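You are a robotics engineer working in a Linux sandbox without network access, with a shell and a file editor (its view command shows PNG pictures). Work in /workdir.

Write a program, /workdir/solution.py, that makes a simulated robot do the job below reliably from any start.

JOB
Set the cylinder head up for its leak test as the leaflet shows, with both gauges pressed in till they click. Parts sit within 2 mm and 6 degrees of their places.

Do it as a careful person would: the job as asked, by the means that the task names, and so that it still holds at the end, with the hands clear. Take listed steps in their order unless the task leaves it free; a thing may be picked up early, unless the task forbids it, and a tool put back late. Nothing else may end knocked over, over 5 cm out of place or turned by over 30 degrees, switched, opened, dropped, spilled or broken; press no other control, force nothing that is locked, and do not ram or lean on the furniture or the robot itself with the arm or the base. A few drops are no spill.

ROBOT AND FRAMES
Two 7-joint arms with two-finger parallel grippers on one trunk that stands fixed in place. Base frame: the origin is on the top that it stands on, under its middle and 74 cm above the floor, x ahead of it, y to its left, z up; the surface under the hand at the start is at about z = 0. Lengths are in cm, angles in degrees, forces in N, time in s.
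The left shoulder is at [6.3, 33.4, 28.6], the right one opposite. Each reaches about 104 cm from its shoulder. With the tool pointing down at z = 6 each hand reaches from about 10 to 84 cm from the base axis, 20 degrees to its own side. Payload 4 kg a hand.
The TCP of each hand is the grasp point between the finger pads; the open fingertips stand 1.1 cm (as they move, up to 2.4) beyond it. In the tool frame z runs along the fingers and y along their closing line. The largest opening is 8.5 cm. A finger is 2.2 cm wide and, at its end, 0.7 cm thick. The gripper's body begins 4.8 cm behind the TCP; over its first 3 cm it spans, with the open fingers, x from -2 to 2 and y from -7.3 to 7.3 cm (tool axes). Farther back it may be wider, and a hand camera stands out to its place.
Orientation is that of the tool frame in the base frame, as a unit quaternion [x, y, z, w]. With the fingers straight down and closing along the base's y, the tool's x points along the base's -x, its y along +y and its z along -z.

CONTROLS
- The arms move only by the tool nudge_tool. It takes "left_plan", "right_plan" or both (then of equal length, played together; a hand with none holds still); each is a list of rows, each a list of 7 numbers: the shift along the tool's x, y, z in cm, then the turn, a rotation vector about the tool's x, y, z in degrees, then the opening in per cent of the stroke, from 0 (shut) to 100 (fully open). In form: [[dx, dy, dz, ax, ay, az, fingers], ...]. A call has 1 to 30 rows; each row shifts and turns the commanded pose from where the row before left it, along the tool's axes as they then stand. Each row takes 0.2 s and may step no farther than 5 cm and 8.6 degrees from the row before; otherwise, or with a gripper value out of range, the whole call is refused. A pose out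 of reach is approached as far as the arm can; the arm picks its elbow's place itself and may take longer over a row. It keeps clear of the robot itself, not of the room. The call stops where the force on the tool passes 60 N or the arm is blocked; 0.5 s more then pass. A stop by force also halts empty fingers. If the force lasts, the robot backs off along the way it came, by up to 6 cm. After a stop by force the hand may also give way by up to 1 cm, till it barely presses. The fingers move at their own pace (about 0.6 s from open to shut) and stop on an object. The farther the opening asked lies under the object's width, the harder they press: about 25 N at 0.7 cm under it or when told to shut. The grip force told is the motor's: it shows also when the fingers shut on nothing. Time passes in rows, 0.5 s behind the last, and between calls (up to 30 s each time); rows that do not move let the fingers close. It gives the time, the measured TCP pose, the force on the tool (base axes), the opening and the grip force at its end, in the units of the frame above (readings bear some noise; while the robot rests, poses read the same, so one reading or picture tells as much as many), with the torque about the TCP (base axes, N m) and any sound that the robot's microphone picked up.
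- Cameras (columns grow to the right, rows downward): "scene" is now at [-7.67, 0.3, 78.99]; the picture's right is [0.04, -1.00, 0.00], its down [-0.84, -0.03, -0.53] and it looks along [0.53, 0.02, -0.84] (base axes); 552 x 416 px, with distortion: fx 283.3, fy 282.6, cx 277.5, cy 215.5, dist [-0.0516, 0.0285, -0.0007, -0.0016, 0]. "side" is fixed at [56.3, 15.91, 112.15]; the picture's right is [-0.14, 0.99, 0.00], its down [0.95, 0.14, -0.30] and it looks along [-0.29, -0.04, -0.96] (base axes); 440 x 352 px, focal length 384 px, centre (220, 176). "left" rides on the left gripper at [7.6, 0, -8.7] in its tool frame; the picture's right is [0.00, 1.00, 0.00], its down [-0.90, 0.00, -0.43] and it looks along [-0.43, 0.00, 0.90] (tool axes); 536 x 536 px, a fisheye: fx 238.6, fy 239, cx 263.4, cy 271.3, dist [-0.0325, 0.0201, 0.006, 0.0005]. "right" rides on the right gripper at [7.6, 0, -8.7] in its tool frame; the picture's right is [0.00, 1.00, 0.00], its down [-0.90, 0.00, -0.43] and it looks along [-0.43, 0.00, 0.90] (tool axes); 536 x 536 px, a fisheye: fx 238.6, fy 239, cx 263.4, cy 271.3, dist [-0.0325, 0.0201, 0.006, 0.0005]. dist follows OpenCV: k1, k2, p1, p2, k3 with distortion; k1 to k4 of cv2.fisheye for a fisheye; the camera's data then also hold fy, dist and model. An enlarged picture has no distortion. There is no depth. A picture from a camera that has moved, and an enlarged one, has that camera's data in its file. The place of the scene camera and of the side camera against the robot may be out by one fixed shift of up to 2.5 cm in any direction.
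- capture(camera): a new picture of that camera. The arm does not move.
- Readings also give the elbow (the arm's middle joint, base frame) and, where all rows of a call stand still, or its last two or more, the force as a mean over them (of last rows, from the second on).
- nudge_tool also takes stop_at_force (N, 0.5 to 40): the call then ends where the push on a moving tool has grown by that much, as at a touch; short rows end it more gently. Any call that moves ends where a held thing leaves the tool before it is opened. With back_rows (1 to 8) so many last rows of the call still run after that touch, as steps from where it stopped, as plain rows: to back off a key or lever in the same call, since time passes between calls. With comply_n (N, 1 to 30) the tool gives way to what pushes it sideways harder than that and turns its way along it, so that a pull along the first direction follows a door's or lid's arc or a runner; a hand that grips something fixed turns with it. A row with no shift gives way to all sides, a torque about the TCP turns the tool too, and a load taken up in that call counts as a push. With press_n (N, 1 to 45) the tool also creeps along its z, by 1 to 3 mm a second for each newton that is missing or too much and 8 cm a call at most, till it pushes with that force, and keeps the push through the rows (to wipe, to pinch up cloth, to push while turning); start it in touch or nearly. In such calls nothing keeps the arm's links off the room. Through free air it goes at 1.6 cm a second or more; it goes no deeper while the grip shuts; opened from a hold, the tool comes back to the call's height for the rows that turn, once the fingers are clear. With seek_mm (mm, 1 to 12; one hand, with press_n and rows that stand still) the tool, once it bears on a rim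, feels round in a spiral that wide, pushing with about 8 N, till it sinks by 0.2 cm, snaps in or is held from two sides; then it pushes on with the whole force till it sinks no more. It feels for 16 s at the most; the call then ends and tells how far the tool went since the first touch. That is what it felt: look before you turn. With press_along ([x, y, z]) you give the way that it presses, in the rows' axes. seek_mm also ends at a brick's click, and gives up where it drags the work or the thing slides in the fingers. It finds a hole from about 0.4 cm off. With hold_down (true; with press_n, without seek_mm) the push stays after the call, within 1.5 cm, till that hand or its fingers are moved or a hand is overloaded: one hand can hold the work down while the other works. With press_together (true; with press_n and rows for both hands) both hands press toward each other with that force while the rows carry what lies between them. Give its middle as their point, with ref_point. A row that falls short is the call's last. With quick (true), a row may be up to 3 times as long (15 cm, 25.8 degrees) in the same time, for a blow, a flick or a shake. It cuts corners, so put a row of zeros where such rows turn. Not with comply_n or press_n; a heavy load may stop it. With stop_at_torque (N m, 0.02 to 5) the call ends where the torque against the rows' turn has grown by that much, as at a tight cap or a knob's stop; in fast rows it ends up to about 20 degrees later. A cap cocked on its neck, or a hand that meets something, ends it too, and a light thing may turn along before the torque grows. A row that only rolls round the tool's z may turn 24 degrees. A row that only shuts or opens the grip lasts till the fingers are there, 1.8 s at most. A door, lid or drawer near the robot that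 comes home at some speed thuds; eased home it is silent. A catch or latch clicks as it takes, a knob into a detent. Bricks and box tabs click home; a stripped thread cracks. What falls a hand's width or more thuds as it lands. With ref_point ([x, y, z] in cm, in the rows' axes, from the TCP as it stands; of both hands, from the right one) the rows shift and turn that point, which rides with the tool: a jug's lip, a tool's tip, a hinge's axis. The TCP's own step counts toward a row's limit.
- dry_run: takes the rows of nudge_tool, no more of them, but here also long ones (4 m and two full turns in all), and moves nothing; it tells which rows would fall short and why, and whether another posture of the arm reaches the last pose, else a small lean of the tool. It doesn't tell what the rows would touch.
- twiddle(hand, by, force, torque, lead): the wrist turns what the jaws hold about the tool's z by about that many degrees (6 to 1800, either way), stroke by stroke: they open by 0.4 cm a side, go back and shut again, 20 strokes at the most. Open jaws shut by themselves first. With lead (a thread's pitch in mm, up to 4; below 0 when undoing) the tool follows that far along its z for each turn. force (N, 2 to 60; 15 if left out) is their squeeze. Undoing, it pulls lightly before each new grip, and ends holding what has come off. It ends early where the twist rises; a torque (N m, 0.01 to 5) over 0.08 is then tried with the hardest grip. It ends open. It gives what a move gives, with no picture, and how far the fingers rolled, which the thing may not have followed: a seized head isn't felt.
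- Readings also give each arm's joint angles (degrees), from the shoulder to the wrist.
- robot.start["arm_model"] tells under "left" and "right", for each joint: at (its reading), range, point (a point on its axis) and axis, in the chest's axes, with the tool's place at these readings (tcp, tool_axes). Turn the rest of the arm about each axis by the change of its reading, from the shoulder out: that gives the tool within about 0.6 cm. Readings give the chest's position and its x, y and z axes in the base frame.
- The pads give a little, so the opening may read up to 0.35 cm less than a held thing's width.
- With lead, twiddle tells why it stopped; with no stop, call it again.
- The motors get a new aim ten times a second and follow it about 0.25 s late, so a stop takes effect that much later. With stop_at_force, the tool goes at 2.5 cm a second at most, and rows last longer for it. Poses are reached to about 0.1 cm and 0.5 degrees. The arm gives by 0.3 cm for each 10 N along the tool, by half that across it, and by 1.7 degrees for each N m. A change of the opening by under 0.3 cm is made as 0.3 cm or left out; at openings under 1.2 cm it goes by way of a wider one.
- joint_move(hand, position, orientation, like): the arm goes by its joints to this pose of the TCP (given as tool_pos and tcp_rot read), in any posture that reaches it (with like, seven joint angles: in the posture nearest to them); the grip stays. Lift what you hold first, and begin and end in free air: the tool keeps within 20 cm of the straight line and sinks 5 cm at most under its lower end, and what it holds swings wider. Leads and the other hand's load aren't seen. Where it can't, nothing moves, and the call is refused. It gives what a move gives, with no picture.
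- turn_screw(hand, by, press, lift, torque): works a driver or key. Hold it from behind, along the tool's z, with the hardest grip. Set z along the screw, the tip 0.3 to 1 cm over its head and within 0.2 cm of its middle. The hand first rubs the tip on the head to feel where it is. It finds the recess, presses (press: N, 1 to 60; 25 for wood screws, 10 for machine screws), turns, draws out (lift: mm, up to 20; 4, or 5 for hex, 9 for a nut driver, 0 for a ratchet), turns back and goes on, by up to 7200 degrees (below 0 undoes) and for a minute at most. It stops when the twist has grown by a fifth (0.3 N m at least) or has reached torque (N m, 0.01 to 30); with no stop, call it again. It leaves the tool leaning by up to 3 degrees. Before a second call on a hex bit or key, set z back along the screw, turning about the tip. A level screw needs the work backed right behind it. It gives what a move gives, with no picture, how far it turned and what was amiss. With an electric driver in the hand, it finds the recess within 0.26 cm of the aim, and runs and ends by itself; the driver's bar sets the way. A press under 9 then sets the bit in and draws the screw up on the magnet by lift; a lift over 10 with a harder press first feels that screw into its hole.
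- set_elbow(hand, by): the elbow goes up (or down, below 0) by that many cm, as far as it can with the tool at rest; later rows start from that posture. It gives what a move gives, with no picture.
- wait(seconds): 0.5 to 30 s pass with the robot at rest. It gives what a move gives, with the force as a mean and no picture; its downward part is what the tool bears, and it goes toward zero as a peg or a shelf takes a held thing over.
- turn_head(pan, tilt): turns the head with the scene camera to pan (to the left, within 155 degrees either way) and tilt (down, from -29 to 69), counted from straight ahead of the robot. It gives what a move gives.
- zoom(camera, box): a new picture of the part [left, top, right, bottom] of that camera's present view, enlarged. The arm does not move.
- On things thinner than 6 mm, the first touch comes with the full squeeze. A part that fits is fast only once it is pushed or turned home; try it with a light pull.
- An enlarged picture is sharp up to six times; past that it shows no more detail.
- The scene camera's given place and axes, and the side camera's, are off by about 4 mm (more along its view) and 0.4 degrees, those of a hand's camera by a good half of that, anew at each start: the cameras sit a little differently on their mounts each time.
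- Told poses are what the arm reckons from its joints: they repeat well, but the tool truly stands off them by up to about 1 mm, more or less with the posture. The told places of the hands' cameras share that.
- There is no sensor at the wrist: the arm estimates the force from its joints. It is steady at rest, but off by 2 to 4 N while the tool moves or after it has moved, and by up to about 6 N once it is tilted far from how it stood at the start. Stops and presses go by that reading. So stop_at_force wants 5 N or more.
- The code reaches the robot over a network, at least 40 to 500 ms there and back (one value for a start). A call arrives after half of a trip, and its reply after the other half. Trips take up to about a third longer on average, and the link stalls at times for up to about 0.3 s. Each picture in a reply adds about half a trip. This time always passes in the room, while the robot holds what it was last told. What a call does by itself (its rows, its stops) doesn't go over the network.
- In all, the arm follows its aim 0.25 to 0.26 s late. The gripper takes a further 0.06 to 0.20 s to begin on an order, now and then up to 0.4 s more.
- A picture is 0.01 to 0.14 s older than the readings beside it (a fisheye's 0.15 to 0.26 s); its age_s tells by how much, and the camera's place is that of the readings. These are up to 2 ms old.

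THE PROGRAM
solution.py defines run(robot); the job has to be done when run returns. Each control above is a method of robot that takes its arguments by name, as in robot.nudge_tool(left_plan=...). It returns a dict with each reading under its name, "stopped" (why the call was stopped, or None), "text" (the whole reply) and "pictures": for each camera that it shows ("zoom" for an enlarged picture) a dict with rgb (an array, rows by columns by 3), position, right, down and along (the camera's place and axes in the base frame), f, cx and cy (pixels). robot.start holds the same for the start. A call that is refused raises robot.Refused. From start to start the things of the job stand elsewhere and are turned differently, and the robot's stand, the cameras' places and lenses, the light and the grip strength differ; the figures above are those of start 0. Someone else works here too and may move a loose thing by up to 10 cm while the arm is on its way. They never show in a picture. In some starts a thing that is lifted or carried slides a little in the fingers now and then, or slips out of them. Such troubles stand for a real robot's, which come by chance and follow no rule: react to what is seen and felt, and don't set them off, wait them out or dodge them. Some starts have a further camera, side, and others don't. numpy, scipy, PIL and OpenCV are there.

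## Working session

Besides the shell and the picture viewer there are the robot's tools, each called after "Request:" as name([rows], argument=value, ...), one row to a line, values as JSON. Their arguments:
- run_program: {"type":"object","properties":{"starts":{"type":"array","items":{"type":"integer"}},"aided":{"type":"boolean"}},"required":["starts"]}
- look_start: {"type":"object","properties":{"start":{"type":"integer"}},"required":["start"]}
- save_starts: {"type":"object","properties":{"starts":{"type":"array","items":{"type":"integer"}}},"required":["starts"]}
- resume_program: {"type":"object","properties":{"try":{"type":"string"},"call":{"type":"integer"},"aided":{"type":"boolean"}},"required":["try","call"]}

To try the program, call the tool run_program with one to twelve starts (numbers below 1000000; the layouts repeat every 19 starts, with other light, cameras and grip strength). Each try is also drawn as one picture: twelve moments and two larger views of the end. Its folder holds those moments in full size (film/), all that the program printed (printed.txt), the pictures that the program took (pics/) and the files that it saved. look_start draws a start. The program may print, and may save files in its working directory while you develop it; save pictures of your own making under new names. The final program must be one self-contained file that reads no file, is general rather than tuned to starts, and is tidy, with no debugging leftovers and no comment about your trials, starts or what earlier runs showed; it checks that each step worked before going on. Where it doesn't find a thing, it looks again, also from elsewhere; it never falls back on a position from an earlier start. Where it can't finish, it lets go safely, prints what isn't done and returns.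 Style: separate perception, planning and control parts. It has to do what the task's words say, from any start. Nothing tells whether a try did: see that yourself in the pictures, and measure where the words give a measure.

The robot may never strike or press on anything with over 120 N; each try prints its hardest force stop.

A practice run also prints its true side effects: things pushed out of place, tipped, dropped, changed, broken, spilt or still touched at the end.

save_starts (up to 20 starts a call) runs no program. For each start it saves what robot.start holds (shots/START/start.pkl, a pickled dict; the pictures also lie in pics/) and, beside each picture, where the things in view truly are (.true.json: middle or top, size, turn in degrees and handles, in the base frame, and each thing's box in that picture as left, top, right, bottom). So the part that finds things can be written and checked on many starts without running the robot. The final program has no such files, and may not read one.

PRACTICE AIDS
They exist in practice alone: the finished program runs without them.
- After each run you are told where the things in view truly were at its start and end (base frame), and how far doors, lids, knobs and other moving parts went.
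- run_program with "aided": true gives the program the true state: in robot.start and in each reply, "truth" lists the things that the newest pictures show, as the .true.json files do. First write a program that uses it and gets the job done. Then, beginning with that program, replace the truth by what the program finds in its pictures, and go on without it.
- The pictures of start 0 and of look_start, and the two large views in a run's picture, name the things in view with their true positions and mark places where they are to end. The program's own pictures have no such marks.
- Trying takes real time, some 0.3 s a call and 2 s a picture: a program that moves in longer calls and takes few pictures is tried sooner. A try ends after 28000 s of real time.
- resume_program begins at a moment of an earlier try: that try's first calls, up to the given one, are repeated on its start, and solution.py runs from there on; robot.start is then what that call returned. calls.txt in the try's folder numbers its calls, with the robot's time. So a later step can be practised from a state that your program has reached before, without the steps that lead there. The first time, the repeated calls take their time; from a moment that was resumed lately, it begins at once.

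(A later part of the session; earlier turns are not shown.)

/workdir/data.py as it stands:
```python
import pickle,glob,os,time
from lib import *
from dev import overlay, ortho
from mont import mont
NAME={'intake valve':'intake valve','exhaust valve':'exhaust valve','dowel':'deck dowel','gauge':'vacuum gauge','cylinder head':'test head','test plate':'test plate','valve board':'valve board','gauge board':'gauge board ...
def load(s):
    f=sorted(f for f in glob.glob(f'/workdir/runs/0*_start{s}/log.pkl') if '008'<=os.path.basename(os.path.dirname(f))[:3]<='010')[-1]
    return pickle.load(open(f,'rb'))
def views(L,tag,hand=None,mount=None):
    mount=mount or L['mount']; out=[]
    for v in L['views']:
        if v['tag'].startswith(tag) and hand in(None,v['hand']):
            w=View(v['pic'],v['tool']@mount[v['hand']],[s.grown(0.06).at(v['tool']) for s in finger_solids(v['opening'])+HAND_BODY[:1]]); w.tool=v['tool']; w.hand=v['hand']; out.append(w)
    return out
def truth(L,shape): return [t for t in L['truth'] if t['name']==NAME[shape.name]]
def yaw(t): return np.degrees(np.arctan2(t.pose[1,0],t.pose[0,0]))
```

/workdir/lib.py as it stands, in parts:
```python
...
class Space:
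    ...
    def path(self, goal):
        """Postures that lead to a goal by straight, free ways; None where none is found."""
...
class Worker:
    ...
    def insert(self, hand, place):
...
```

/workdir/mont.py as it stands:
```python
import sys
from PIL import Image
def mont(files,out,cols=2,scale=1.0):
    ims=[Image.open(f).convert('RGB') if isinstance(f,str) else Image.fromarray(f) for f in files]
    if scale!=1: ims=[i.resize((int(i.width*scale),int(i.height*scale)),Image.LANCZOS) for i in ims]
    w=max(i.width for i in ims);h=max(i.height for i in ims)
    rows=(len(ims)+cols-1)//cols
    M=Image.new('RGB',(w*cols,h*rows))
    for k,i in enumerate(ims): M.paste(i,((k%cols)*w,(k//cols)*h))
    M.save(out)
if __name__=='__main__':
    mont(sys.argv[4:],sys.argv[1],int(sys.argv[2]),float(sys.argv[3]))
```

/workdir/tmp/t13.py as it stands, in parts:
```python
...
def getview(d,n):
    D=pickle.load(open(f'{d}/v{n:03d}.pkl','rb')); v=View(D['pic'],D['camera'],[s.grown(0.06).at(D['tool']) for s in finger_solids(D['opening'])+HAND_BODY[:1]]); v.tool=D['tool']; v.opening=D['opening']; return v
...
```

```bash
cd /workdir && cat src/70_*.py src/80_*.py
```

```text
# =============================================================================
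# Control: the robot's hands and cameras
# =============================================================================

class Trouble(Exception):
    """A step did not work; the job looks again and goes on from what it finds."""


class Body:
    """The robot's controls in terms of poses, with its newest readings."""

    def __init__(self, robot):
        self.robot, self.readings = robot, dict(robot.start)
        self.arms = {hand: Arm(robot.start, hand) for hand in HANDS}
        pictures = robot.start["pictures"]
        self.lenses = {hand: pictures.get(hand) or robot.capture(camera=hand)["pictures"][hand] for hand in HANDS}
        self.told_mount = {hand: inverse(self.tool(hand)) @ camera_pose(self.lenses[hand]) for hand in HANDS}
        self.mount = dict(self.told_mount)
        self.asked = {hand: min(self.opening(hand), STROKE) for hand in HANDS}

    def call(self, control, **arguments):
        reply = getattr(self.robot, control)(**arguments)
        self.readings.update(reply)
        return reply

    def tool(self, hand):
        return pose(self.readings[hand + "_tool_pos"], Rotation.from_quat(self.readings[hand + "_tcp_rot"]).as_matrix())

    def posture(self, hand):
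        return np.array(self.readings[hand + "_joint angles"])

    def opening(self, hand):
        return self.readings[hand + "_opening"]

    def force(self, hand):
        return np.array(self.readings[hand + "_ft_force"])

    def rows(self, hand, tools, step):
        """The rows that take the tool in straight lines through these poses."""
        rows, last = [], self.tool(hand)
        for start, end in zip([last] + tools, tools):
            length, turned = gap(start, end)
            count = int(max(length / step, turned / min(8.0, 4 * step))) + 1
            for i in range(count):
                now = between(start, end, (i + 1) / count)
                move, last = inverse(last) @ now, now
                rows.append([*move[:3, 3].tolist(), *rotvec(move[:3, :3]).tolist(), 100 * self.asked[hand] / STROKE])
        return rows

    def nudge(self, hand, rows, **options):
        try:
            return self.call("nudge_tool", **{hand + "_plan": rows}, **options)
        except self.robot.Refused as refusal:
            raise Trouble(f"a move was refused: {refusal}") from refusal

    def slide(self, hand, *tools, step=1.5, **options):
        """Moves in straight lines; tells why it was stopped, if it was."""
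        rows = self.rows(hand, list(tools), step)
        for first in range(0, len(rows), 30):
            stopped = self.nudge(hand, rows[first:first + 30], **options)["stopped"]
            if stopped:
                return stopped
        return None

    def set_opening(self, hand, width):
        self.asked[hand] = float(np.clip(width, 0, STROKE))
        self.nudge(hand, [[0, 0, 0, 0, 0, 0, 100 * self.asked[hand] / STROKE]])

    def swing(self, hand, space, tool, posture):
        """Goes to a pose by the joints along a free path; tells whether it got there."""
        arm = self.arms[hand]
        way = space.path(arm.exact(posture, tool))
        for posture in way or ():
            goal = tool if posture is way[-1] else arm.chain(posture)[1][0]
            try:
                reply = self.call("joint_move", hand=hand, position=goal[:3, 3].tolist(), like=posture.tolist(),
                                  orientation=Rotation.from_matrix(goal[:3, :3]).as_quat().tolist())
            except self.robot.Refused:
                return False
            if reply["stopped"]:
                raise Trouble(f"the {hand} arm was stopped: {reply['stopped']}")
        return way is not None

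    def rest(self, hand):
        """Waits till the arm has stopped swaying."""
        for _ in range(5):
            before = self.tool(hand)
            self.call("wait", seconds=0.5)
            length, turned = gap(before, self.tool(hand))
            if length < 0.025 and turned < 0.08:
                break

    def trim(self, hand, tool, point=np.zeros(3)):
        """Brings a point that rides with the tool right to where it is at that pose."""
        for _ in range(3):
            self.rest(hand)
            error = carry(tool, point) - carry(self.tool(hand), point)
            if norm(error) < 0.035:
                break
            self.slide(hand, shifted(self.tool(hand), error))

    def view(self, hand, points, tiles=1, margin=0.0):
        """An enlarged picture of some points from that hand's camera."""
        self.rest(hand)
        points = (points[:, None] + margin * np.vstack([np.eye(3), -np.eye(3)])).reshape(-1, 3)
        boxes = zoom_boxes(self.lenses[hand], self.tool(hand) @ self.mount[hand], points, tiles)
        picture = stitch([self.robot.zoom(camera=hand, box=box)["pictures"]["zoom"] for box in boxes])
        tool = camera_pose(picture) @ inverse(self.told_mount[hand])
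        view = View(picture, tool @ self.mount[hand],
                    [solid.grown(0.06).at(tool) for solid in finger_solids(self.opening(hand)) + HAND_BODY[:1]])
        view.tool = tool
        return view



# =============================================================================
# Control: the job
# =============================================================================

KINDS = {(INTAKE, EXHAUST): 8, (PLATE,): 1, (GAUGE,): 2, (DOWEL,): 2}
SIDES = {"left": VALVE_BOARD, "right": GAUGE_BOARD}
SURVEY_WAYS = [(0, 0, -1), (0.4, 0.1, -1), (0, 0.45, -1), (-0.4, 0, -1), (0, -0.45, -1)]
TOUCH = 7                       # the force at which a move stops that should touch nothing


def circle(middle, radius):
    return middle + radius * turn(Z, np.arange(0, 360, 30)) @ X


class Scout:
    """Looks at the bench with the hands' cameras and keeps what is known of it."""

    def __init__(self, body):
        self.body, self.things, self.fixed_parts = body, [], []
        self.wall = Box((60, -200, -50), (150, 200, 200))
        self.unseen = {"all": Box((20, -60, 0), (75, 70, 28))}       # kept clear till it has been looked at
        self.calibrated, self.parked = set(), set()

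    def one(self, shape):
        return next(thing for thing in self.things if thing.shape is shape)

    def others(self, part):
        return [thing for thing in self.things if thing is not part]

    def loose(self):
        return [thing for thing in self.things
                if any(thing.shape in kind for kind in KINDS) and thing not in self.fixed_parts]

    def space(self, hand, without=None, load=np.zeros((0, 3))):
        body, far = self.body, other(hand)
        solids = ([TABLE, MAST, self.wall, *self.unseen.values()] + solids_of(self.others(without))
                  + body.arms[far].solids(body.posture(far), STROKE))
        points = np.vstack([hand_points(round(body.opening(hand), 1), 0.8), load])
        return Space(body.arms[hand], body.posture(hand), solids, points)

    def aim(self, hand, target, way, distance, roll=None):
        """Points a hand's camera at a target; tells whether it could."""
        self.parked.discard(hand)
        poses = look_poses(self.space(hand), self.body.mount[hand], np.asarray(target, float), unit(way), distance, roll)
        return any(self.body.swing(hand, self.space(hand), tool, posture) for tool, posture in poses[:4])

    def park(self, hand):
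        if hand not in self.parked and self.aim(hand, (30, 45 if hand == "left" else -45, 0), -Z, 46, 0):
            self.parked.add(hand)

    def look(self, hand, target, ways, distance, radius, tiles, rolls=None):
        """Views of a place along each of these ways that the hand can manage."""
        return [self.body.view(hand, circle(np.asarray(target, float), radius), tiles)
                for way, roll in zip(ways, rolls or [None] * len(ways)) if self.aim(hand, target, way, distance, roll)]

    def find_fixtures(self):
        """Finds the head, the boards and the leaflet from high above."""
        body, views = self.body, []
        for hand in HANDS:
            body.slide(hand, shifted(body.tool(hand), max(0.1, 38 - body.tool(hand)[2, 3]) * Z), step=3)
        regions = {HEAD: ((12, -20), (50, 30)), VALVE_BOARD: ((10, 10), (50, 60)), GAUGE_BOARD: ((10, -55), (50, 0)),
                   LEAFLET: ((40, -20), (78, 40))}
        rounds = ([("right", (33, -28, 0)), ("left", (33, 30, 0)), ("left", (35, 5, 0))],
                  [("right", (28, -15, 0)), ("left", (28, 42, 0)), ("left", (42, 15, 0))])
        for targets in rounds:
            for hand, target in targets:
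                if abs(target[1]) < 20:
                    self.park(other(hand))
                views += self.look(hand, target, [-Z], 48, 36, 2, [0])
            found = []
            for shape, (low, high) in regions.items():
                found.append(find_fixture(views, shape, low, high, found[:1]))
            if min(thing.score for thing in found) > 0.5:
                break
        if found[0].score < 0.4:
            raise Trouble("the cylinder head was not found")
        self.things = found
        x, y, _ = found[0].middle
        self.wall = Box((x + 39, -200, -50), (150, 200, 200))
        self.unseen = {"left": Box((8, y + 14, 0), (60, y + 55, 9.5)), "right": Box((8, y - 55, 0), (60, y - 14, 7))}

    def ready(self, hand):
        """Gives a hand the bench to itself, and on first use finds how its camera sits."""
        self.park(other(hand))
        if hand in self.calibrated:
            return
        head = self.one(HEAD)
        views = self.look(hand, head.middle, [-Z, (0.35, 0, -1), -Z, (-0.2, 0, -1)], 23, 14, 1, [-60, 0, 60, 0])
        if len(views) < 3:
            raise Trouble(f"the {hand} camera cannot get a look at the head")
        fix, seen = calibrate(views, head, screens_of(self.fixed_parts))
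        if seen.score < 0.4:
            raise Trouble("the head does not show clearly")
        self.body.mount[hand] = self.body.mount[hand] @ fix
        head.pose = seen.pose
        self.calibrated.add(hand)

    def missing(self, kind):
        return KINDS[kind] - sum(thing.shape in kind for thing in self.things)

    def survey(self, hand, middle, reach, kinds):
        """Looks at a place from five sides, and finds anew what stands there."""
        self.ready(hand)
        views = self.look(hand, middle, SURVEY_WAYS, 14 + 0.9 * reach, reach, 2 if reach > 14 else 1)
        if len(views) < 3:
            return
        for board in map(self.one, HOLES):
            if norm((board.middle - middle)[:2]) < reach - 8:
                rest = [thing for thing in self.others(board) if isinstance(thing.shape, Rigid)]
                seen = find_fixture(views, board.shape, board.middle - 11, board.middle + 11, rest)
                board.pose = seen.pose if seen.score > 0.5 else board.pose
        for part in self.loose():
            if norm((part.middle - middle)[:2]) < reach - 2:
                seen = refit(views, (part.shape,), part.pose, self.others(part))
                part.pose = settled(seen).pose
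                if seen.score < SURE - 0.1:
                    self.things.remove(part)
        for kind in kinds:
            if self.missing(kind):
                self.things += find_parts(views, kind, self.missing(kind), middle, reach, self.things)

    def survey_side(self, hand):
        kinds = [kind for kind in KINDS if (INTAKE in kind) == (hand == "left")]
        self.survey(hand, self.one(SIDES[hand]).middle * (1, 1, 0), 24, kinds)
        self.unseen.pop(hand, None)


class Worker:
    """Takes parts and puts them in their places."""

    def __init__(self, body, scout):
        self.body, self.scout = body, scout
        self.part = self.hold = None            # what a hand holds, and the tool's pose in its frame

    def load(self):
        return carry(inverse(self.hold), skin_of(self.part.shape))

    def holding(self, hand):
        return self.body.opening(hand) > 0.1

    def choose(self, hand, place):
        scout = self.scout
        home = scout.one(place.base).pose @ place.home
        for part in sorted([part for part in scout.loose() if part.shape is place.shape], key=lambda p: -p.middle[2]):
            space = scout.space(hand, part)

            def put_cost(grip):
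                puts = plan_puts(space, part.shape, grip.tool, home[None], place.clear, place.short)
                return puts[0].cost if puts else np.inf

            overhangs = solids_of(thing for thing in scout.others(part) if thing.shape not in HOLES)
            picks = plan_picks(space, part, overhangs, put_cost)
            if picks:
                return picks
        raise Trouble("no grip")

    def take(self, hand, picks):
        body, scout = self.body, self.scout
        for pick in picks[:4]:
            body.set_opening(hand, pick.opening)
            if body.swing(hand, scout.space(hand), pick.standoff, pick.posture):
                break
        else:
            raise Trouble("no way")
        part = pick.part
        seen = spot(body.view(hand, carry(part.pose, skin_of(part.shape)) , margin=1.5), part, scout.others(part))
        if seen.score < 0.5:
            raise Trouble("moved")
        move = seen.pose @ inverse(part.pose)
        tool, part.pose = move @ pick.tool, seen.pose
        near = tool @ pose(-2.0 * Z)
        if body.slide(hand, move @ pick.standoff, near, stop_at_force=TOUCH):
            raise Trouble("touched")
        body.trim(hand, near)
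        body.slide(hand, tool, step=0.3, stop_at_force=TOUCH)
        if gap(body.tool(hand), tool)[0] > 0.35:
            raise Trouble("touched")
        body.set_opening(hand, 0)
        if not -0.45 < body.opening(hand) - pick.grip.width < 0.25:
            raise Trouble("width")
        self.part, self.hold = part, pick.grip.tool
        scout.things.remove(part)
        if body.slide(hand, shifted(body.tool(hand), pick.lift), stop_at_force=15):
            raise Trouble("lift")
        self.measure(hand)

    def measure(self, hand, around=np.zeros((0, 3))):
        body = self.body
        view = body.view(hand, np.vstack([carry(body.tool(hand), self.load()), around]), margin=1.5)
        seen = in_hand(view, self.part.shape, self.hold, body.opening(hand))
        if seen.score < 0.45:
            raise Trouble("not in the hand")
        self.hold = inverse(seen.pose) @ view.tool
        return view, seen

    def insert(self, hand, place):
        body, scout = self.body, self.scout
        base = scout.one(place.base)
        puts = plan_puts(scout.space(hand), place.shape, self.hold, (base.pose @ place.home)[None], place.clear, place.short)
        put = next((put for put in puts if body.swing(hand, scout.space(hand, None, self.load()), put.hover, put.posture)), None)
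        if put is None:
            raise Trouble("no way to the place")
        home = inverse(base.pose) @ put.home
        for height in (place.clear + 0.8, place.entry + 0.4):
            view, seen = self.measure(hand, circle(carry(base.pose, home[:3, 3] + place.clear * Z), 4))
            here = register(view, base, screens_of([seen] + scout.fixed_parts[-8:] * (place.base is HEAD)) + seen.solids())
            goal = here.pose @ home @ self.hold
            body.slide(hand, shifted(goal, height * Z), stop_at_force=TOUCH)
        body.trim(hand, shifted(goal, height * Z), inverse(self.hold)[:3, 3])
        body.slide(hand, shifted(goal, (put.short - 0.15) * Z), step=0.3, stop_at_force=place.push)
        body.set_opening(hand, release_width(place.shape))
        part, self.part = self.part, None
        part.pose = base.pose @ home
        scout.things.append(part)
        scout.fixed_parts.append(part)
        body.slide(hand, shifted(body.tool(hand), 7 * Z))
        view = body.view(hand, circle(part.middle, 6))


def run(robot):
    body = Body(robot)
    scout = Scout(body)
    worker = Worker(body, scout)
    scout.find_fixtures()
    for place in PLACES:
        hand = "left" if place.shape in SEATS else "right"
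        if hand in scout.unseen:
            scout.survey_side(hand)
        try:
            worker.take(hand, worker.choose(hand, place))
            worker.insert(hand, place)
        except Trouble as trouble:
            print("trouble", trouble)
            body.set_opening(hand, body.opening(hand) + 1)
            body.slide(hand, shifted(body.tool(hand), 8 * Z))
    scout.park("right")
```

```bash
cd /workdir && ls runs tmp | head -100; cat summ.py; cat tmp/t10.py tmp/t11.py tmp/t13.py
```

```text
runs:
002_start0
003_start0
005_start0
006_start15
006_start2
007_start12
008_start12
008_start15
009_start0
009_start1
009_start10
009_start11
009_start2
009_start3
009_start4
009_start5
009_start6
009_start7
009_start8
009_start9
010_start0
010_start1
010_start11
010_start13
010_start14
010_start16
010_start17
010_start18
010_start2
010_start4
010_start6
011_start7
011_start8
012_start8
013_start8
014_start8

tmp:
a.png
arm.py
b.png
core1.py
e1.py
fithead.py
fitplate.py
fix0.pkl
fix1.pkl
fix10.pkl
fix11.pkl
fix12.pkl
fix13.pkl
fix14.pkl
fix15.pkl
fix16.pkl
fix17.pkl
fix18.pkl
fix2.pkl
fix3.pkl
fix4.pkl
fix5.pkl
fix6.pkl
fix7.pkl
fix8.pkl
fix9.pkl
g.png
g.py
o1
o2
sc.py
sv.py
t1.py
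t10.py
t11.py
t12.py
t13.py
t2.py
t3.py
t4.py
t5.py
t6.py
t7.py
t8.py
t9.py
v.png
wall.py
world0.pkl
world1.pkl
world10.pkl
world11.pkl
world12.pkl
world13.pkl
world14.pkl
world15.pkl
world16.pkl
world17.pkl
world18.pkl
world2.pkl
world3.pkl
world4.pkl
import json,glob,pickle,sys
for s in map(int,sys.argv[1:]):
    th={}
    for f in glob.glob(f'shots/{s}/pics/*.true.json'):
        for t in json.load(open(f))['things']:
            th[(t['name'],tuple(t['centre']))]=t
    d=pickle.load(open(f'shots/{s}/start.pkl','rb'))
    print('== start',s,list(d['pictures']),d['left_tool_pos'],d['right_tool_pos'],d['head pan, tilt'],d['pictures']['scene']['position'],d['chest position'])
    for k in sorted(th):
        t=th[k]; print('   ',t['name'][:7],t['centre'],t['yaw'],t['tilt'],end=';')
    print()
import sys; sys.path.insert(0,'/workdir')
from data import *
SH={s.name:s for s in(HEAD,LEAFLET,VALVE_BOARD,GAUGE_BOARD,INTAKE,EXHAUST,DOWEL,GAUGE,PLATE)}
def desc(p):
    z=p.grip.tool[:3,2]; pitch=np.degrees(np.arctan2(-z[0],-z[2]))
    return '%s%.0f:%s%.0f/%.1f'%(p.part.shape.name[0],angle(p.part.axis,Z),'s' if p.grip.width<.6 else '',pitch,p.cost)
for s in map(int,sys.argv[1:]):
    W=pickle.load(open(f'tmp/world{s}.pkl','rb')); things=[Thing(SH[n],P) for n,P in W['things']]
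    arms={h:Arm(W['start'],h) for h in HANDS}; head=things[0]; done=[]; out=[]; t0=time.time()
    wall=Box((head.pose[0,3]+39,-200,-50),(150,200,200))
    for place in PLACES:
        hand='left' if place.shape in SEATS else 'right'
        base=head if place.base is HEAD else [t for t in done if t.shape is PLATE][0]
        home=base.pose@place.home
        def space(without): return Space(arms[hand],W['start'][hand+'_joint angles'],[TABLE,wall,MAST,arms[other(hand)].column]+solids_of(t for t in things if t is not without),hand_points(8.5,1.))
        best=None
        for part in sorted([t for t in things if t.shape is place.shape and t not in done],key=lambda t:-t.middle[2]):
            sp=space(part)
            def put_cost(g):
                p=plan_puts(sp,place.shape,g.tool,home[None],place.clear,place.short); return p[0].cost if p else np.inf
            over=solids_of(t for t in things if t is not part and t.shape not in HOLES)+[arms[hand].column]
            P=plan_picks(sp,part,over,put_cost)
            if P: best=P[0]; break
            else: out.append('(no %s)'%part.middle.round(1))
        if best is None: out.append('FAIL'); 
        else:
            out.append(desc(best)); best.part.pose=home; done.append(best.part)
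    print(s,*out,'t%.0f'%(time.time()-t0),flush=True)
import sys; sys.path.insert(0,'/workdir')
from data import *
SH={s.name:s for s in(HEAD,LEAFLET,VALVE_BOARD,GAUGE_BOARD,INTAKE,EXHAUST,DOWEL,GAUGE,PLATE)}
COL={HEAD:(150,150,150),LEAFLET:(220,220,160),VALVE_BOARD:(200,120,120),GAUGE_BOARD:(200,120,120),INTAKE:(0,90,255),EXHAUST:(0,0,0),DOWEL:(255,90,0),GAUGE:(90,0,140),PLATE:(0,160,160)}
ims=[]
for s in map(int,sys.argv[1:]):
    W=pickle.load(open(f'tmp/world{s}.pkl','rb')); things=[Thing(SH[n],P) for n,P in W['things']]
    k=7; im=np.full((52*k,108*k,3),255,np.uint8); y0=things[0].pose[1,3]+52
    S=[(sol,COL[t.shape]) for t in things for sol in t.solids()]+[(Arm(W['start'],h).column,(180,180,180)) for h in HANDS]
    for sol,c in S:
        p=sol.skin(.3); px=np.c_[(y0-p[:,1])*k,(54-p[:,0])*k]
        cv2.polylines(im,[cv2.convexHull((px*16).astype(np.int32))],True,c,1,cv2.LINE_AA,4)
    for t in things[2:]:
        if t.shape in SEATS and angle(t.axis,Z)>3: cv2.putText(im,'%.0f'%angle(t.axis,Z),(int((y0-t.middle[1])*k),int((54-t.middle[0])*k)),0,.4,(255,0,0))
    cv2.putText(im,str(s),(5,20),0,.7,(255,0,0),2); cv2.rectangle(im,(0,0),(108*k-1,52*k-1),(0,0,0)); ims.append(im)
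mont(ims,'tmp/a.png',2,1)
import sys; sys.path.insert(0,'/workdir')
from data import *
SH={s.name:s for s in(INTAKE,EXHAUST,DOWEL,GAUGE,PLATE)}
def getview(d,n):
    D=pickle.load(open(f'{d}/v{n:03d}.pkl','rb')); v=View(D['pic'],D['camera'],[s.grown(0.06).at(D['tool']) for s in finger_solids(D['opening'])+HAND_BODY[:1]]); v.tool=D['tool']; v.opening=D['opening']; return v
if __name__=='__main__':
  ims=[]
  for d in('runs/011_start8','runs/011_start7'):
    for f in sorted(glob.glob(d+'/h*.pkl')):
        n=int(f[-7:-4]); H=pickle.load(open(f,'rb'))
        if 'valve' not in H['shape']: continue
        v=getview(d,n); c=v.project(carry(v.tool@inverse(H['hold']),0.8*Z))
        im=cv2.resize(cv2.getRectSubPix(v.picture['rgb'],(70,110),tuple(map(float,c))),None,fx=2,fy=2,interpolation=cv2.INTER_CUBIC); cv2.putText(im,str(n),(2,14),0,.5,(255,255,0)); ims.append(im)
  mont(ims,'tmp/a.png',12,1)
```

```bash
cd /workdir && export OMP_NUM_THREADS=1 && python3 tmp/t11.py 0 1 3 9 11 12 15 16 && cat data.py | head -60 && ls runs/011_start8 | head -20 && cat runs/011_start8/printed.txt | head
```

```text
import pickle,glob,os,time
from lib import *
from dev import overlay, ortho
from mont import mont
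NAME={'intake valve':'intake valve','exhaust valve':'exhaust valve','dowel':'deck dowel','gauge':'vacuum gauge','cylinder head':'test head','test plate':'test plate','valve board':'valve board','gauge board':'gauge board','leaflet':'leak test leaflet'}
def load(s):
    f=sorted(f for f in glob.glob(f'/workdir/runs/0*_start{s}/log.pkl') if '008'<=os.path.basename(os.path.dirname(f))[:3]<='010')[-1]
    return pickle.load(open(f,'rb'))
def views(L,tag,hand=None,mount=None):
    mount=mount or L['mount']; out=[]
    for v in L['views']:
        if v['tag'].startswith(tag) and hand in(None,v['hand']):
            w=View(v['pic'],v['tool']@mount[v['hand']],[s.grown(0.06).at(v['tool']) for s in finger_solids(v['opening'])+HAND_BODY[:1]]); w.tool=v['tool']; w.hand=v['hand']; out.append(w)
    return out
def truth(L,shape): return [t for t in L['truth'] if t['name']==NAME[shape.name]]
def yaw(t): return np.degrees(np.arctan2(t.pose[1,0],t.pose[0,0]))
calls.txt
film
film.png
h014.pkl
h015.pkl
h016.pkl
h019.pkl
h020.pkl
h021.pkl
h024.pkl
h025.pkl
h026.pkl
h029.pkl
h030.pkl
h031.pkl
h034.pkl
h035.pkl
h036.pkl
h039.pkl
h040.pkl
trouble no grip
```

View /workdir/tmp/a.png

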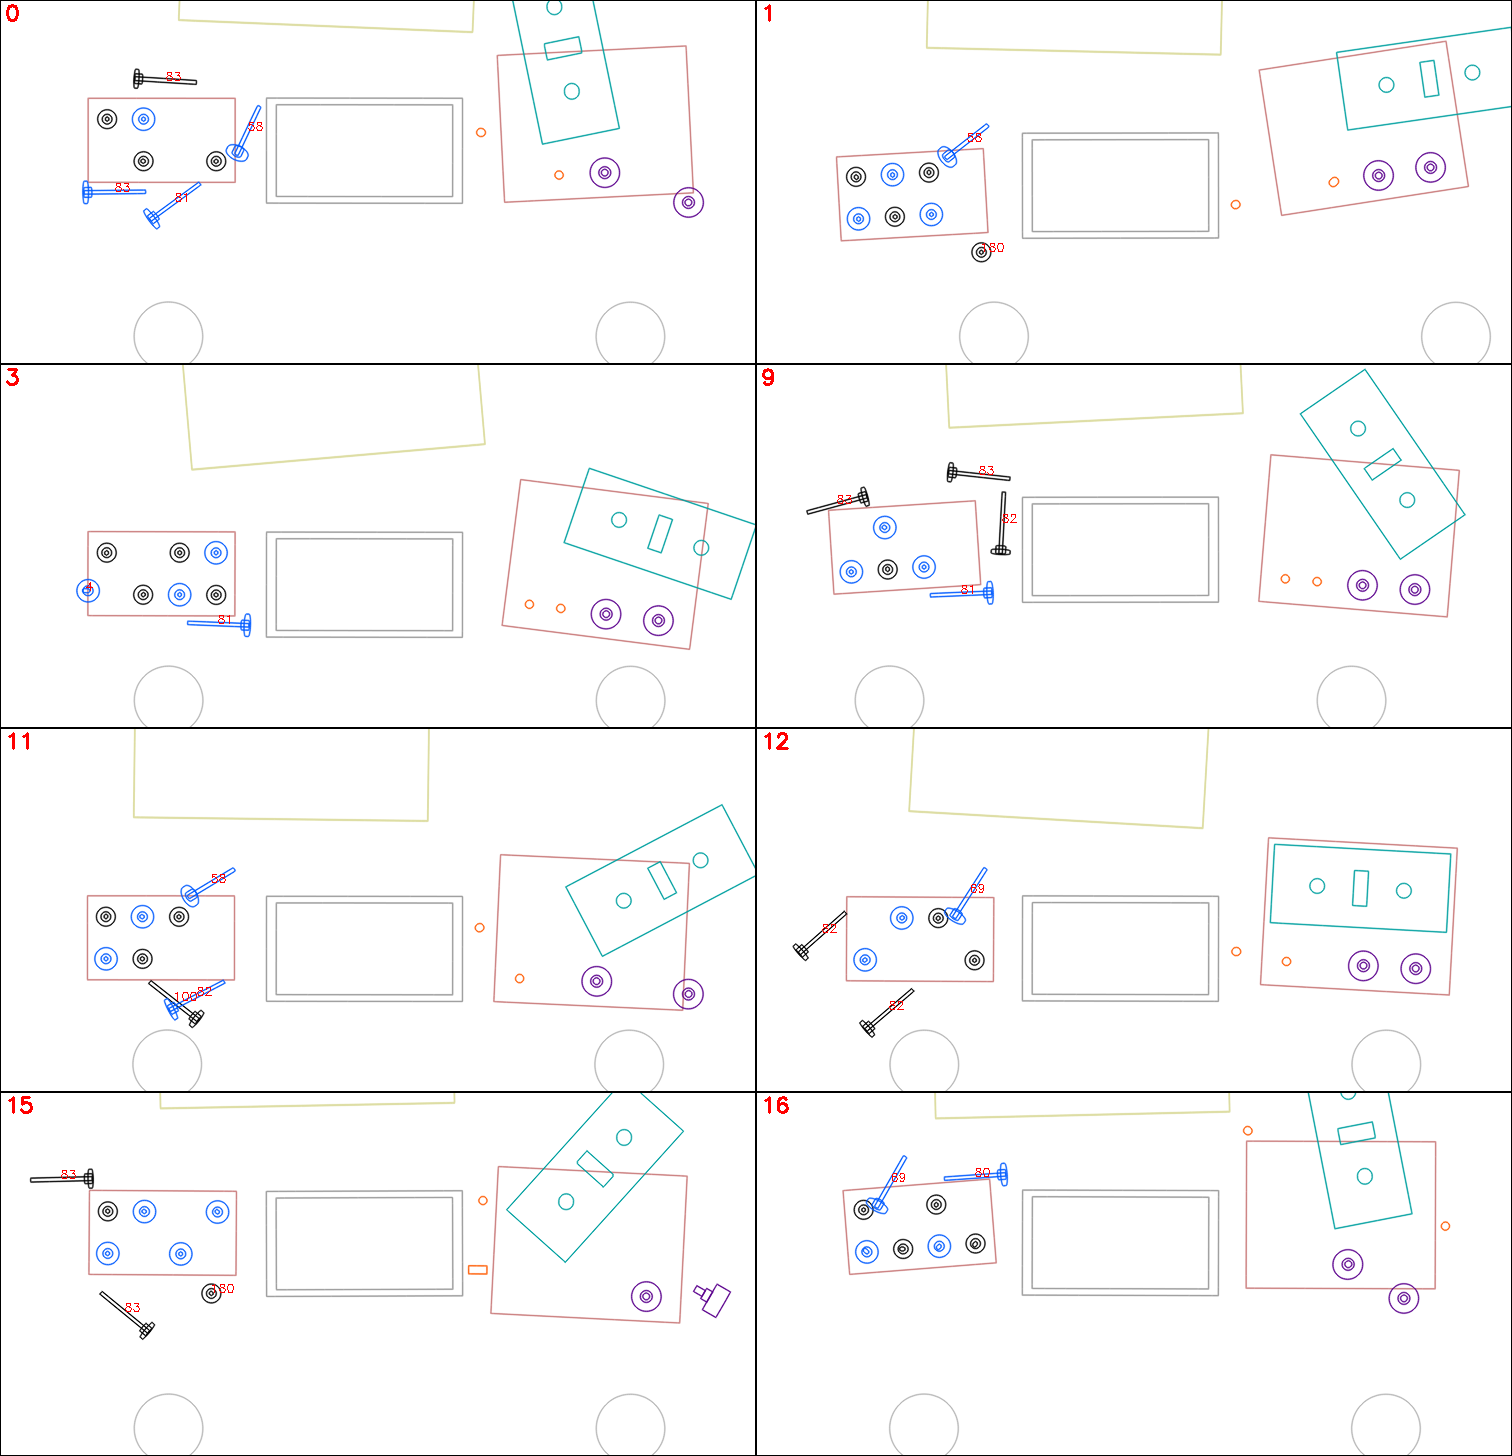

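```bash
cd /workdir && export OMP_NUM_THREADS=1 && (python3 tmp/t10.py 0 1 2 3 4 5 6 7 8 9 > tmp/o1 2>&1 &  python3 tmp/t10.py 10 11 12 13 14 15 16 17 18 > tmp/o2 2>&1; wait; cat tmp/o1 tmp/o2)
```

```text
0 i0:-0/1.5 i58:60/5.5 (no [26.6 40.6  1. ]) i81:-15/4.0 (no [26.6 40.6  1. ]) FAIL e0:-0/1.6 e1:-0/1.7 e0:-0/1.5 e83:s75/5.8 d1:-0/2.5 d178:15/1.5 t6:-0/1.1 g0:15/1.6 g1:15/1.6 t29
1 i0:15/1.9 i1:-0/1.4 i1:-0/1.5 i58:60/3.0 e0:-0/1.4 e0:-0/2.0 e1:-0/1.9 (no [18.  34.8  4.5]) FAIL d6:-0/3.3 d2:15/1.7 t0:-0/1.2 g1:-0/1.2 g0:-15/1.4 t36
2 i1:-0/1.4 i0:-15/2.2 i0:-0/1.5 i69:-30/2.5 e1:15/1.9 e0:-0/1.5 e1:15/2.3 e83:60/4.4 d180:-0/1.3 d179:30/2.0 t0:-0/1.1 g1:15/1.2 g1:15/1.6 t41
3 i0:-15/2.5 i0:-30/2.9 i4:15/2.6 (no [16.9 25.9  0.9]) FAIL e0:-15/2.5 e1:-0/2.3 e0:-15/2.8 e0:15/2.9 d0:15/3.2 d1:60/4.8 t0:15/1.6 g1:30/1.8 g0:30/1.6 t36
4 i0:-0/1.7 i1:15/2.1 i0:-0/1.7 (no [20.2 35.3  0.9]) FAIL e0:-0/1.7 e0:15/2.0 e1:-0/1.7 (no [19.4 19.8  0.7]) FAIL d1:15/3.1 (no [ 22.  -28.4   1.6]) FAIL t9:-0/1.4 g0:30/1.5 g1:15/1.6 t35
5 i0:-0/1.5 i0:-0/1.6 i4:-0/1.7 i82:-60/3.2 e0:-0/1.6 e83:-45/4.5 e83:-45/5.1 FAIL d0:-0/2.2 d180:15/2.1 t6:-0/1.3 g1:15/1.5 g0:15/1.6 t41
6 i2:15/2.0 i1:-0/1.5 i65:60/4.7 i58:60/3.0 e1:-0/1.6 e2:-15/2.2 e4:-0/1.4 e83:75/5.2 d180:15/1.6 d1:-15/2.0 t0:-0/1.2 g1:15/1.4 g0:30/1.7 t48
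7 i1:-0/1.4 i0:-0/1.3 i1:-0/1.3 i69:60/2.7 e1:-0/1.6 e1:-0/1.4 e1:-0/1.3 e84:60/3.7 d2:15/3.1 d2:15/2.9 t10:-0/1.2 g1:30/1.5 g1:15/1.5 t44
8 i0:-0/1.3 i1:15/1.7 i1:-0/1.3 i0:15/1.7 e1:-0/1.3 e0:-0/1.3 e0:-0/1.6 e0:15/1.7 d1:15/3.1 (no [ 23.3 -26.5   1.6]) FAIL t0:-0/1.4 g2:15/1.6 g1:15/1.7 t41
9 i0:15/1.8 i0:15/1.9 i1:-0/1.3 i81:-75/5.3 e1:15/1.9 e83:-45/3.9 (no [34.  40.5  0.8]) (no [31.4 16.9  0.7]) FAIL (no [34.  40.5  0.8]) (no [31.4 16.9  0.7]) FAIL d1:15/3.2 d1:15/3.2 t0:-0/1.1 g1:15/1.5 g0:30/1.6 t38
10 i0:15/2.0 i1:-0/1.8 i1:-0/1.7 i4:-0/2.0 e0:15/1.9 e73:-15/4.3 e59:60/3.9 (no [22.1 35.4  0.8]) FAIL d180:45/4.8 d1:30/2.9 t0:15/1.3 g0:15/1.5 g1:15/1.6 t38
11 i0:-15/2.2 i1:15/2.0 i58:-60/4.0 (no [15.8 28.8  0.9]) FAIL e0:-15/2.1 e0:-15/2.3 e0:-0/1.7 (no [15.1 32.1  2.1]) FAIL d1:15/2.8 d178:-0/1.8 t0:-0/1.3 g1:30/1.5 g1:30/1.9 t28
12 i1:-15/2.2 i1:-15/2.1 i69:-75/6.4 FAIL e0:-15/2.3 e0:-15/2.1 e82:-30/3.8 e82:-30/4.4 d1:15/3.8 d2:-0/2.3 t0:-15/2.1 g1:-30/2.4 g1:-30/2.3 t33
13 i0:-0/1.6 i0:-15/2.2 i0:15/2.1 i81:60/4.1 e1:-0/1.5 e0:15/1.7 e0:15/2.1 e83:75/3.8 d179:-0/1.4 d180:60/6.8 t0:15/1.1 g1:15/1.3 g1:15/1.4 t44
14 i1:-0/1.2 i0:-0/1.1 i1:-0/1.2 i58:60/3.4 e1:-0/1.2 e0:-0/1.2 e1:-0/1.3 e1:-0/1.2 d1:-0/2.3 d2:-0/1.1 t6:-0/0.9 g1:15/1.3 g1:15/1.6 t40
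15 i1:-0/1.3 i0:-0/1.5 i1:-0/1.5 i1:-0/1.4 e0:-0/1.4 (no [25.3 26.9  4.4]) (no [22.6 39.2  0.8]) e83:s-75/6.6 (no [25.3 26.9  4.4]) (no [22.6 39.2  0.8]) FAIL (no [25.3 26.9  4.4]) (no [22.6 39.2  0.8]) FAIL d180:15/1.4 (no [ 28.7 -11.2   0.5]) FAIL t6:-0/1.2 g1:15/1.6 g89:45/2.8 t51
16 i2:-0/1.3 i2:-0/1.2 i69:s-75/6.1 i80:75/3.3 e2:-0/1.2 e0:-0/1.2 e2:-0/1.3 e0:-0/1.2 d0:-0/1.5 d178:-0/1.3 t5:-0/1.0 g2:15/1.3 g0:15/1.6 t40
17 i1:-30/2.8 i1:15/1.8 i2:15/2.5 (no [29.9 22.9  1. ]) FAIL e2:15/2.5 e2:15/2.1 (no [16.4 26.3  0.8]) e82:60/4.4 (no [16.4 26.3  0.8]) FAIL d179:30/2.4 (no [ 17.8 -11.6   1.2]) FAIL t0:15/1.3 g1:30/1.5 g0:30/1.7 t40
18 i1:-0/1.8 i0:-0/1.6 i0:-0/1.6 i3:-0/1.7 e0:-0/1.7 e72:-60/4.4 (no [41.3 39.5  0.8]) (no [26.9 24.5  0.8]) FAIL (no [41.3 39.5  0.8]) (no [26.9 24.5  0.8]) FAIL d4:15/3.2 d2:-0/2.6 t5:-0/1.1 g0:15/1.3 g1:15/1.5 t39
```

```bash
cd /workdir && export OMP_NUM_THREADS=1 && cat tmp/t12.py && sed -n 60,112p runs/011_start8/trace.txt | cut -c1-190 && python3 - <<'E'
import sys; sys.path.insert(0,'/workdir'); sys.path.insert(0,'/workdir/tmp')
from t13 import *
mont([cv2.resize(getview('runs/011_start8',n).picture['rgb'],(400,400)) for n in (16,17,32,37,52,63)],'tmp/a.png',3,1)
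E
```

```text
import sys; sys.path.insert(0,'/workdir')
from data import *
SH={s.name:s for s in(HEAD,LEAFLET,VALVE_BOARD,GAUGE_BOARD,INTAKE,EXHAUST,DOWEL,GAUGE,PLATE)}
s=int(sys.argv[1]); C=np.array(list(map(float,sys.argv[2:4])))
W=pickle.load(open(f'tmp/world{s}.pkl','rb')); things=[Thing(SH[n],P) for n,P in W['things']]
part=min(things,key=lambda t:norm(t.middle[:2]-C)); hand='left' if part.shape in SEATS else 'right'
arms={h:Arm(W['start'],h) for h in HANDS}; head=things[0]
sp=Space(arms[hand],W['start'][hand+'_joint angles'],[TABLE,MAST]+solids_of(t for t in things if t is not part),hand_points(8.5,1.))
print(part.shape.name,part.pose.round(2))
t0=time.time();H=holds(sp,part); print(len(H),time.time()-t0)
place=[p for p in PLACES if p.shape is part.shape][0]
over=solids_of(t for t in things if t is not part and t.shape not in HOLES)+[arms[hand].column]
for cost,g,tool,op in H[:12]:
    z=g.tool[:3,2]; so=tool@pose(-6*Z)
    print('%.2f'%cost,'w',g.width,'pitch %.0f'%np.degrees(np.arctan2(-z[0],-z[2])),tool[:3,2].round(2),tool[:3,0].round(1),op,len(sp.best_postures([so,tool])[1]),round(sp.gaps(so,hand_points(op,.8)),1),way_out(sp,part,tool,g.width,over),len(plan_puts(sp,part.shape,g.tool,(head.pose@place.home)[None],place.clear,place.short)))
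 122.6   view 16 l
 122.6   in_hand intake valve 0.80 tip in tool [-0.05  0.08 10.03] was [-0.05  0.08 10.03] turn 0.0 t0.0
 122.6   register cylinder head 0.89 [-0.03  0.05 -0.  ] [ 0.  0. -0.]
 124.5     nudge l [29.55 -7.63 18.56] F [-0.2 -0.1  0.2] op 3.16 rows 2 {'stop_at_force': 7}  {"left joints allow a turn about the tool's z of": [90.0, -360.0]}
 127.4     nudge l [29.54 -7.62 18.55] F [-0.1 -0.2  0.1] op 3.16 rows 1   {"left joints allow a turn about the tool's z of": [90.0, -360.0]}
 129.3     nudge l [29.45 -7.59 18.53] F [ 0.4 -0.2 -0.3] op 3.16 rows 1   {"left joints allow a turn about the tool's z of": [100.0, -360.0]}
 132.9     nudge l [29.56 -7.6  18.58] F [-0.1  0.3 -0.1] op 3.16 rows 1   {"left joints allow a turn about the tool's z of": [90.0, -360.0]}
 137.8     nudge l [29.53 -7.59 13.18] F [ 2.7 -0.3 -1.9] op 3.16 rows 18 {'stop_at_force': 8}  {"left joints allow a turn about the tool's z of": [90.0, -360.0]}
 138.7     nudge l [29.45 -7.62 13.18] F [ 1.1 -1.1 -1.6] op 4.21 rows 1   {"left joints allow a turn about the tool's z of": [90.0, -360.0]}
 140.3     nudge l [29.5  -7.66 20.19] F [-1.4  0.5 -2.1] op 4.21 rows 5   {"left joints allow a turn about the tool's z of": [90.0, -360.0]}
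 142.4   view 17 l
 142.4 CHOOSE left intake valve | real 74
 142.4   picks intake valve [27.33 37.92  4.86] 24 w3.2 pitch -15 op 4.8 cost 1.8 z[-0.14  0.22 -0.97] lift [0. 0. 6.] t4.1
 142.4 TAKE left  | real 78
 147.6     nudge l [29.51 -7.67 20.16] F [-1.4  0.4 -1.9] op 4.81 rows 1   {"left joints allow a turn about the tool's z of": [90.0, -360.0]}
 153.3     joint l [28.3  36.23 16.33] F [ 0.7 -2.4  2.7] op 4.81 dq 0   
 155.5   view 18 l
 155.5   spot intake valve 0.75 [27.33 37.84  4.86] d [-0.   -0.08 -0.  ] 0.1
 158.0     nudge l [27.78 37.07 12.37] F [ 1.3 -2.8  0.4] op 4.81 rows 4 {'stop_at_force': 7}  {"left joints allow a turn about the tool's z of": [220.0, -330.0]}
 163.1     nudge l [27.51 37.41 10.54] F [ 1.5 -1.   2. ] op 4.81 rows 7 {'stop_at_force': 7}  {"left joints allow a turn about the tool's z of": [220.0, -330.0]}
 164.6     nudge l [27.52 37.41 10.54] F [ 1.5 -0.9  2.3] op 3.16 rows 1   {"left joints allow a turn about the tool's z of": [220.0, -330.0]}
 167.5     nudge l [27.46 37.5  16.53] F [ 0.  -1.5 -2.2] op 3.16 rows 5 {'stop_at_force': 15}  {"left joints allow a turn about the tool's z of": [140.0, -220.0]}
 169.7   view 19 l
 169.7   in_hand intake valve 0.86 tip in tool [2.29 0.08 9.8 ] was [ 2.24 -0.    9.78] turn 0.5 t0.0
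 169.7 INSERT left intake valve | real 86
 172.8     joint l [23.41 39.02 23.25] F [ 0.5  0.5 -1.8] op 3.16 dq 1   
 176.3     joint l [29.36 -3.97 23.61] F [ 1.9 -0.1 -0.4] op 3.16 dq 0   
 178.6   view 20 l
 178.6   in_hand intake valve 0.85 tip in tool [2.28 0.1  9.82] was [2.29 0.08 9.8 ] turn 0.2 t0.0
 178.6   register cylinder head 0.85 [-0.05 -0.02  0.  ] [ 0. -0. -0.]
 180.2     nudge l [29.39 -3.94 21.46] F [ 0.3 -2.   1.3] op 3.16 rows 2 {'stop_at_force': 7}  {"left joints allow a turn about the tool's z of": [170.0, -260.0]}
 182.4   view 21 l
 182.4   in_hand intake valve 0.85 tip in tool [2.28 0.1  9.83] was [2.28 0.1  9.82] turn 0.1 t0.0
 182.4   register cylinder head 0.88 [-0.07 -0.05 -0.  ] [ 0. -0. -0.]
 184.3     nudge l [29.32 -3.95 18.68] F [-0.3  0.6 -0.7] op 3.16 rows 2 {'stop_at_force': 7}  {"left joints allow a turn about the tool's z of": [170.0, -260.0]}
 188.2     nudge l [29.29 -4.07 18.63] F [-0.4 -0.4 -1.7] op 3.16 rows 1   {"left joints allow a turn about the tool's z of": [170.0, -260.0]}
 193.4     nudge l [29.28 -4.05 13.22] F [ 0.3 -1.1 -0.1] op 3.16 rows 18 {'stop_at_force': 8}  {"left joints allow a turn about the tool's z of": [170.0, -260.0]}
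 194.4     nudge l [29.29 -4.06 13.21] F [ 0.8 -2.1 -0.6] op 4.21 rows 1   {"left joints allow a turn about the tool's z of": [170.0, -260.0]}
 196.1     nudge l [29.33 -4.13 20.24] F [-1.4  2.1  0.4] op 4.21 rows 5   {"left joints allow a turn about the tool's z of": [170.0, -260.0]}
 198.2   view 22 l
 198.2 CHOOSE left intake valve | real 98
 198.2   picks intake valve [26.6 27.5  4.8] 8 w3.2 pitch -15 op 4.8 cost 1.3 z[-0.15  0.22 -0.96] lift [0. 0. 6.] t2.9
 198.2 TAKE left  | real 101
 202.2     nudge l [29.33 -4.13 20.21] F [-1.3  2.1  0.4] op 4.81 rows 1   {"left joints allow a turn about the tool's z of": [170.0, -260.0]}
 204.6     joint l [27.77 25.9  16.27] F [0.3 0.2 0.7] op 4.81 dq 2   
 206.7   view 23 l
 206.7   spot intake valve 0.84 [26.61 27.42  4.8 ] d [ 0.01 -0.08 -0.  ] 0.2
 209.2     nudge l [27.19 26.55 12.32] F [ 1.3 -0.5 -0.2] op 4.81 rows 4 {'stop_at_force': 7}  {"left joints allow a turn about the tool's z of": [240.0, -310.0]}
 213.3     nudge l [27.2  26.64 12.32] F [ 1.3 -0.8 -0.8] op 4.81 rows 1   {"left joints allow a turn about the tool's z of": [240.0, -310.0]}
 216.1     nudge l [27.21 26.64 12.32] F [ 1.4 -0.6 -0.7] op 4.81 rows 1   {"left joints allow a turn about the tool's z of": [240.0, -310.0]}
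 218.0     nudge l [27.07 26.63 12.33] F [ 1.5 -0.3 -0.7] op 4.81 rows 1   {"left joints allow a turn about the tool's z of": [240.0, -310.0]}
 219.9     nudge l [26.9  27.03 10.47] F [ 0.6 -0.9 -0.1] op 4.81 rows 7 {'stop_at_force': 7}  {"left joints allow a turn about the tool's z of": [240.0, -310.0]}
 221.6     nudge l [26.9  27.03 10.48] F [ 0.8 -0.7  0.1] op 3.13 rows 1   {"left joints allow a turn about the tool's z of": [240.0, -310.0]}
```

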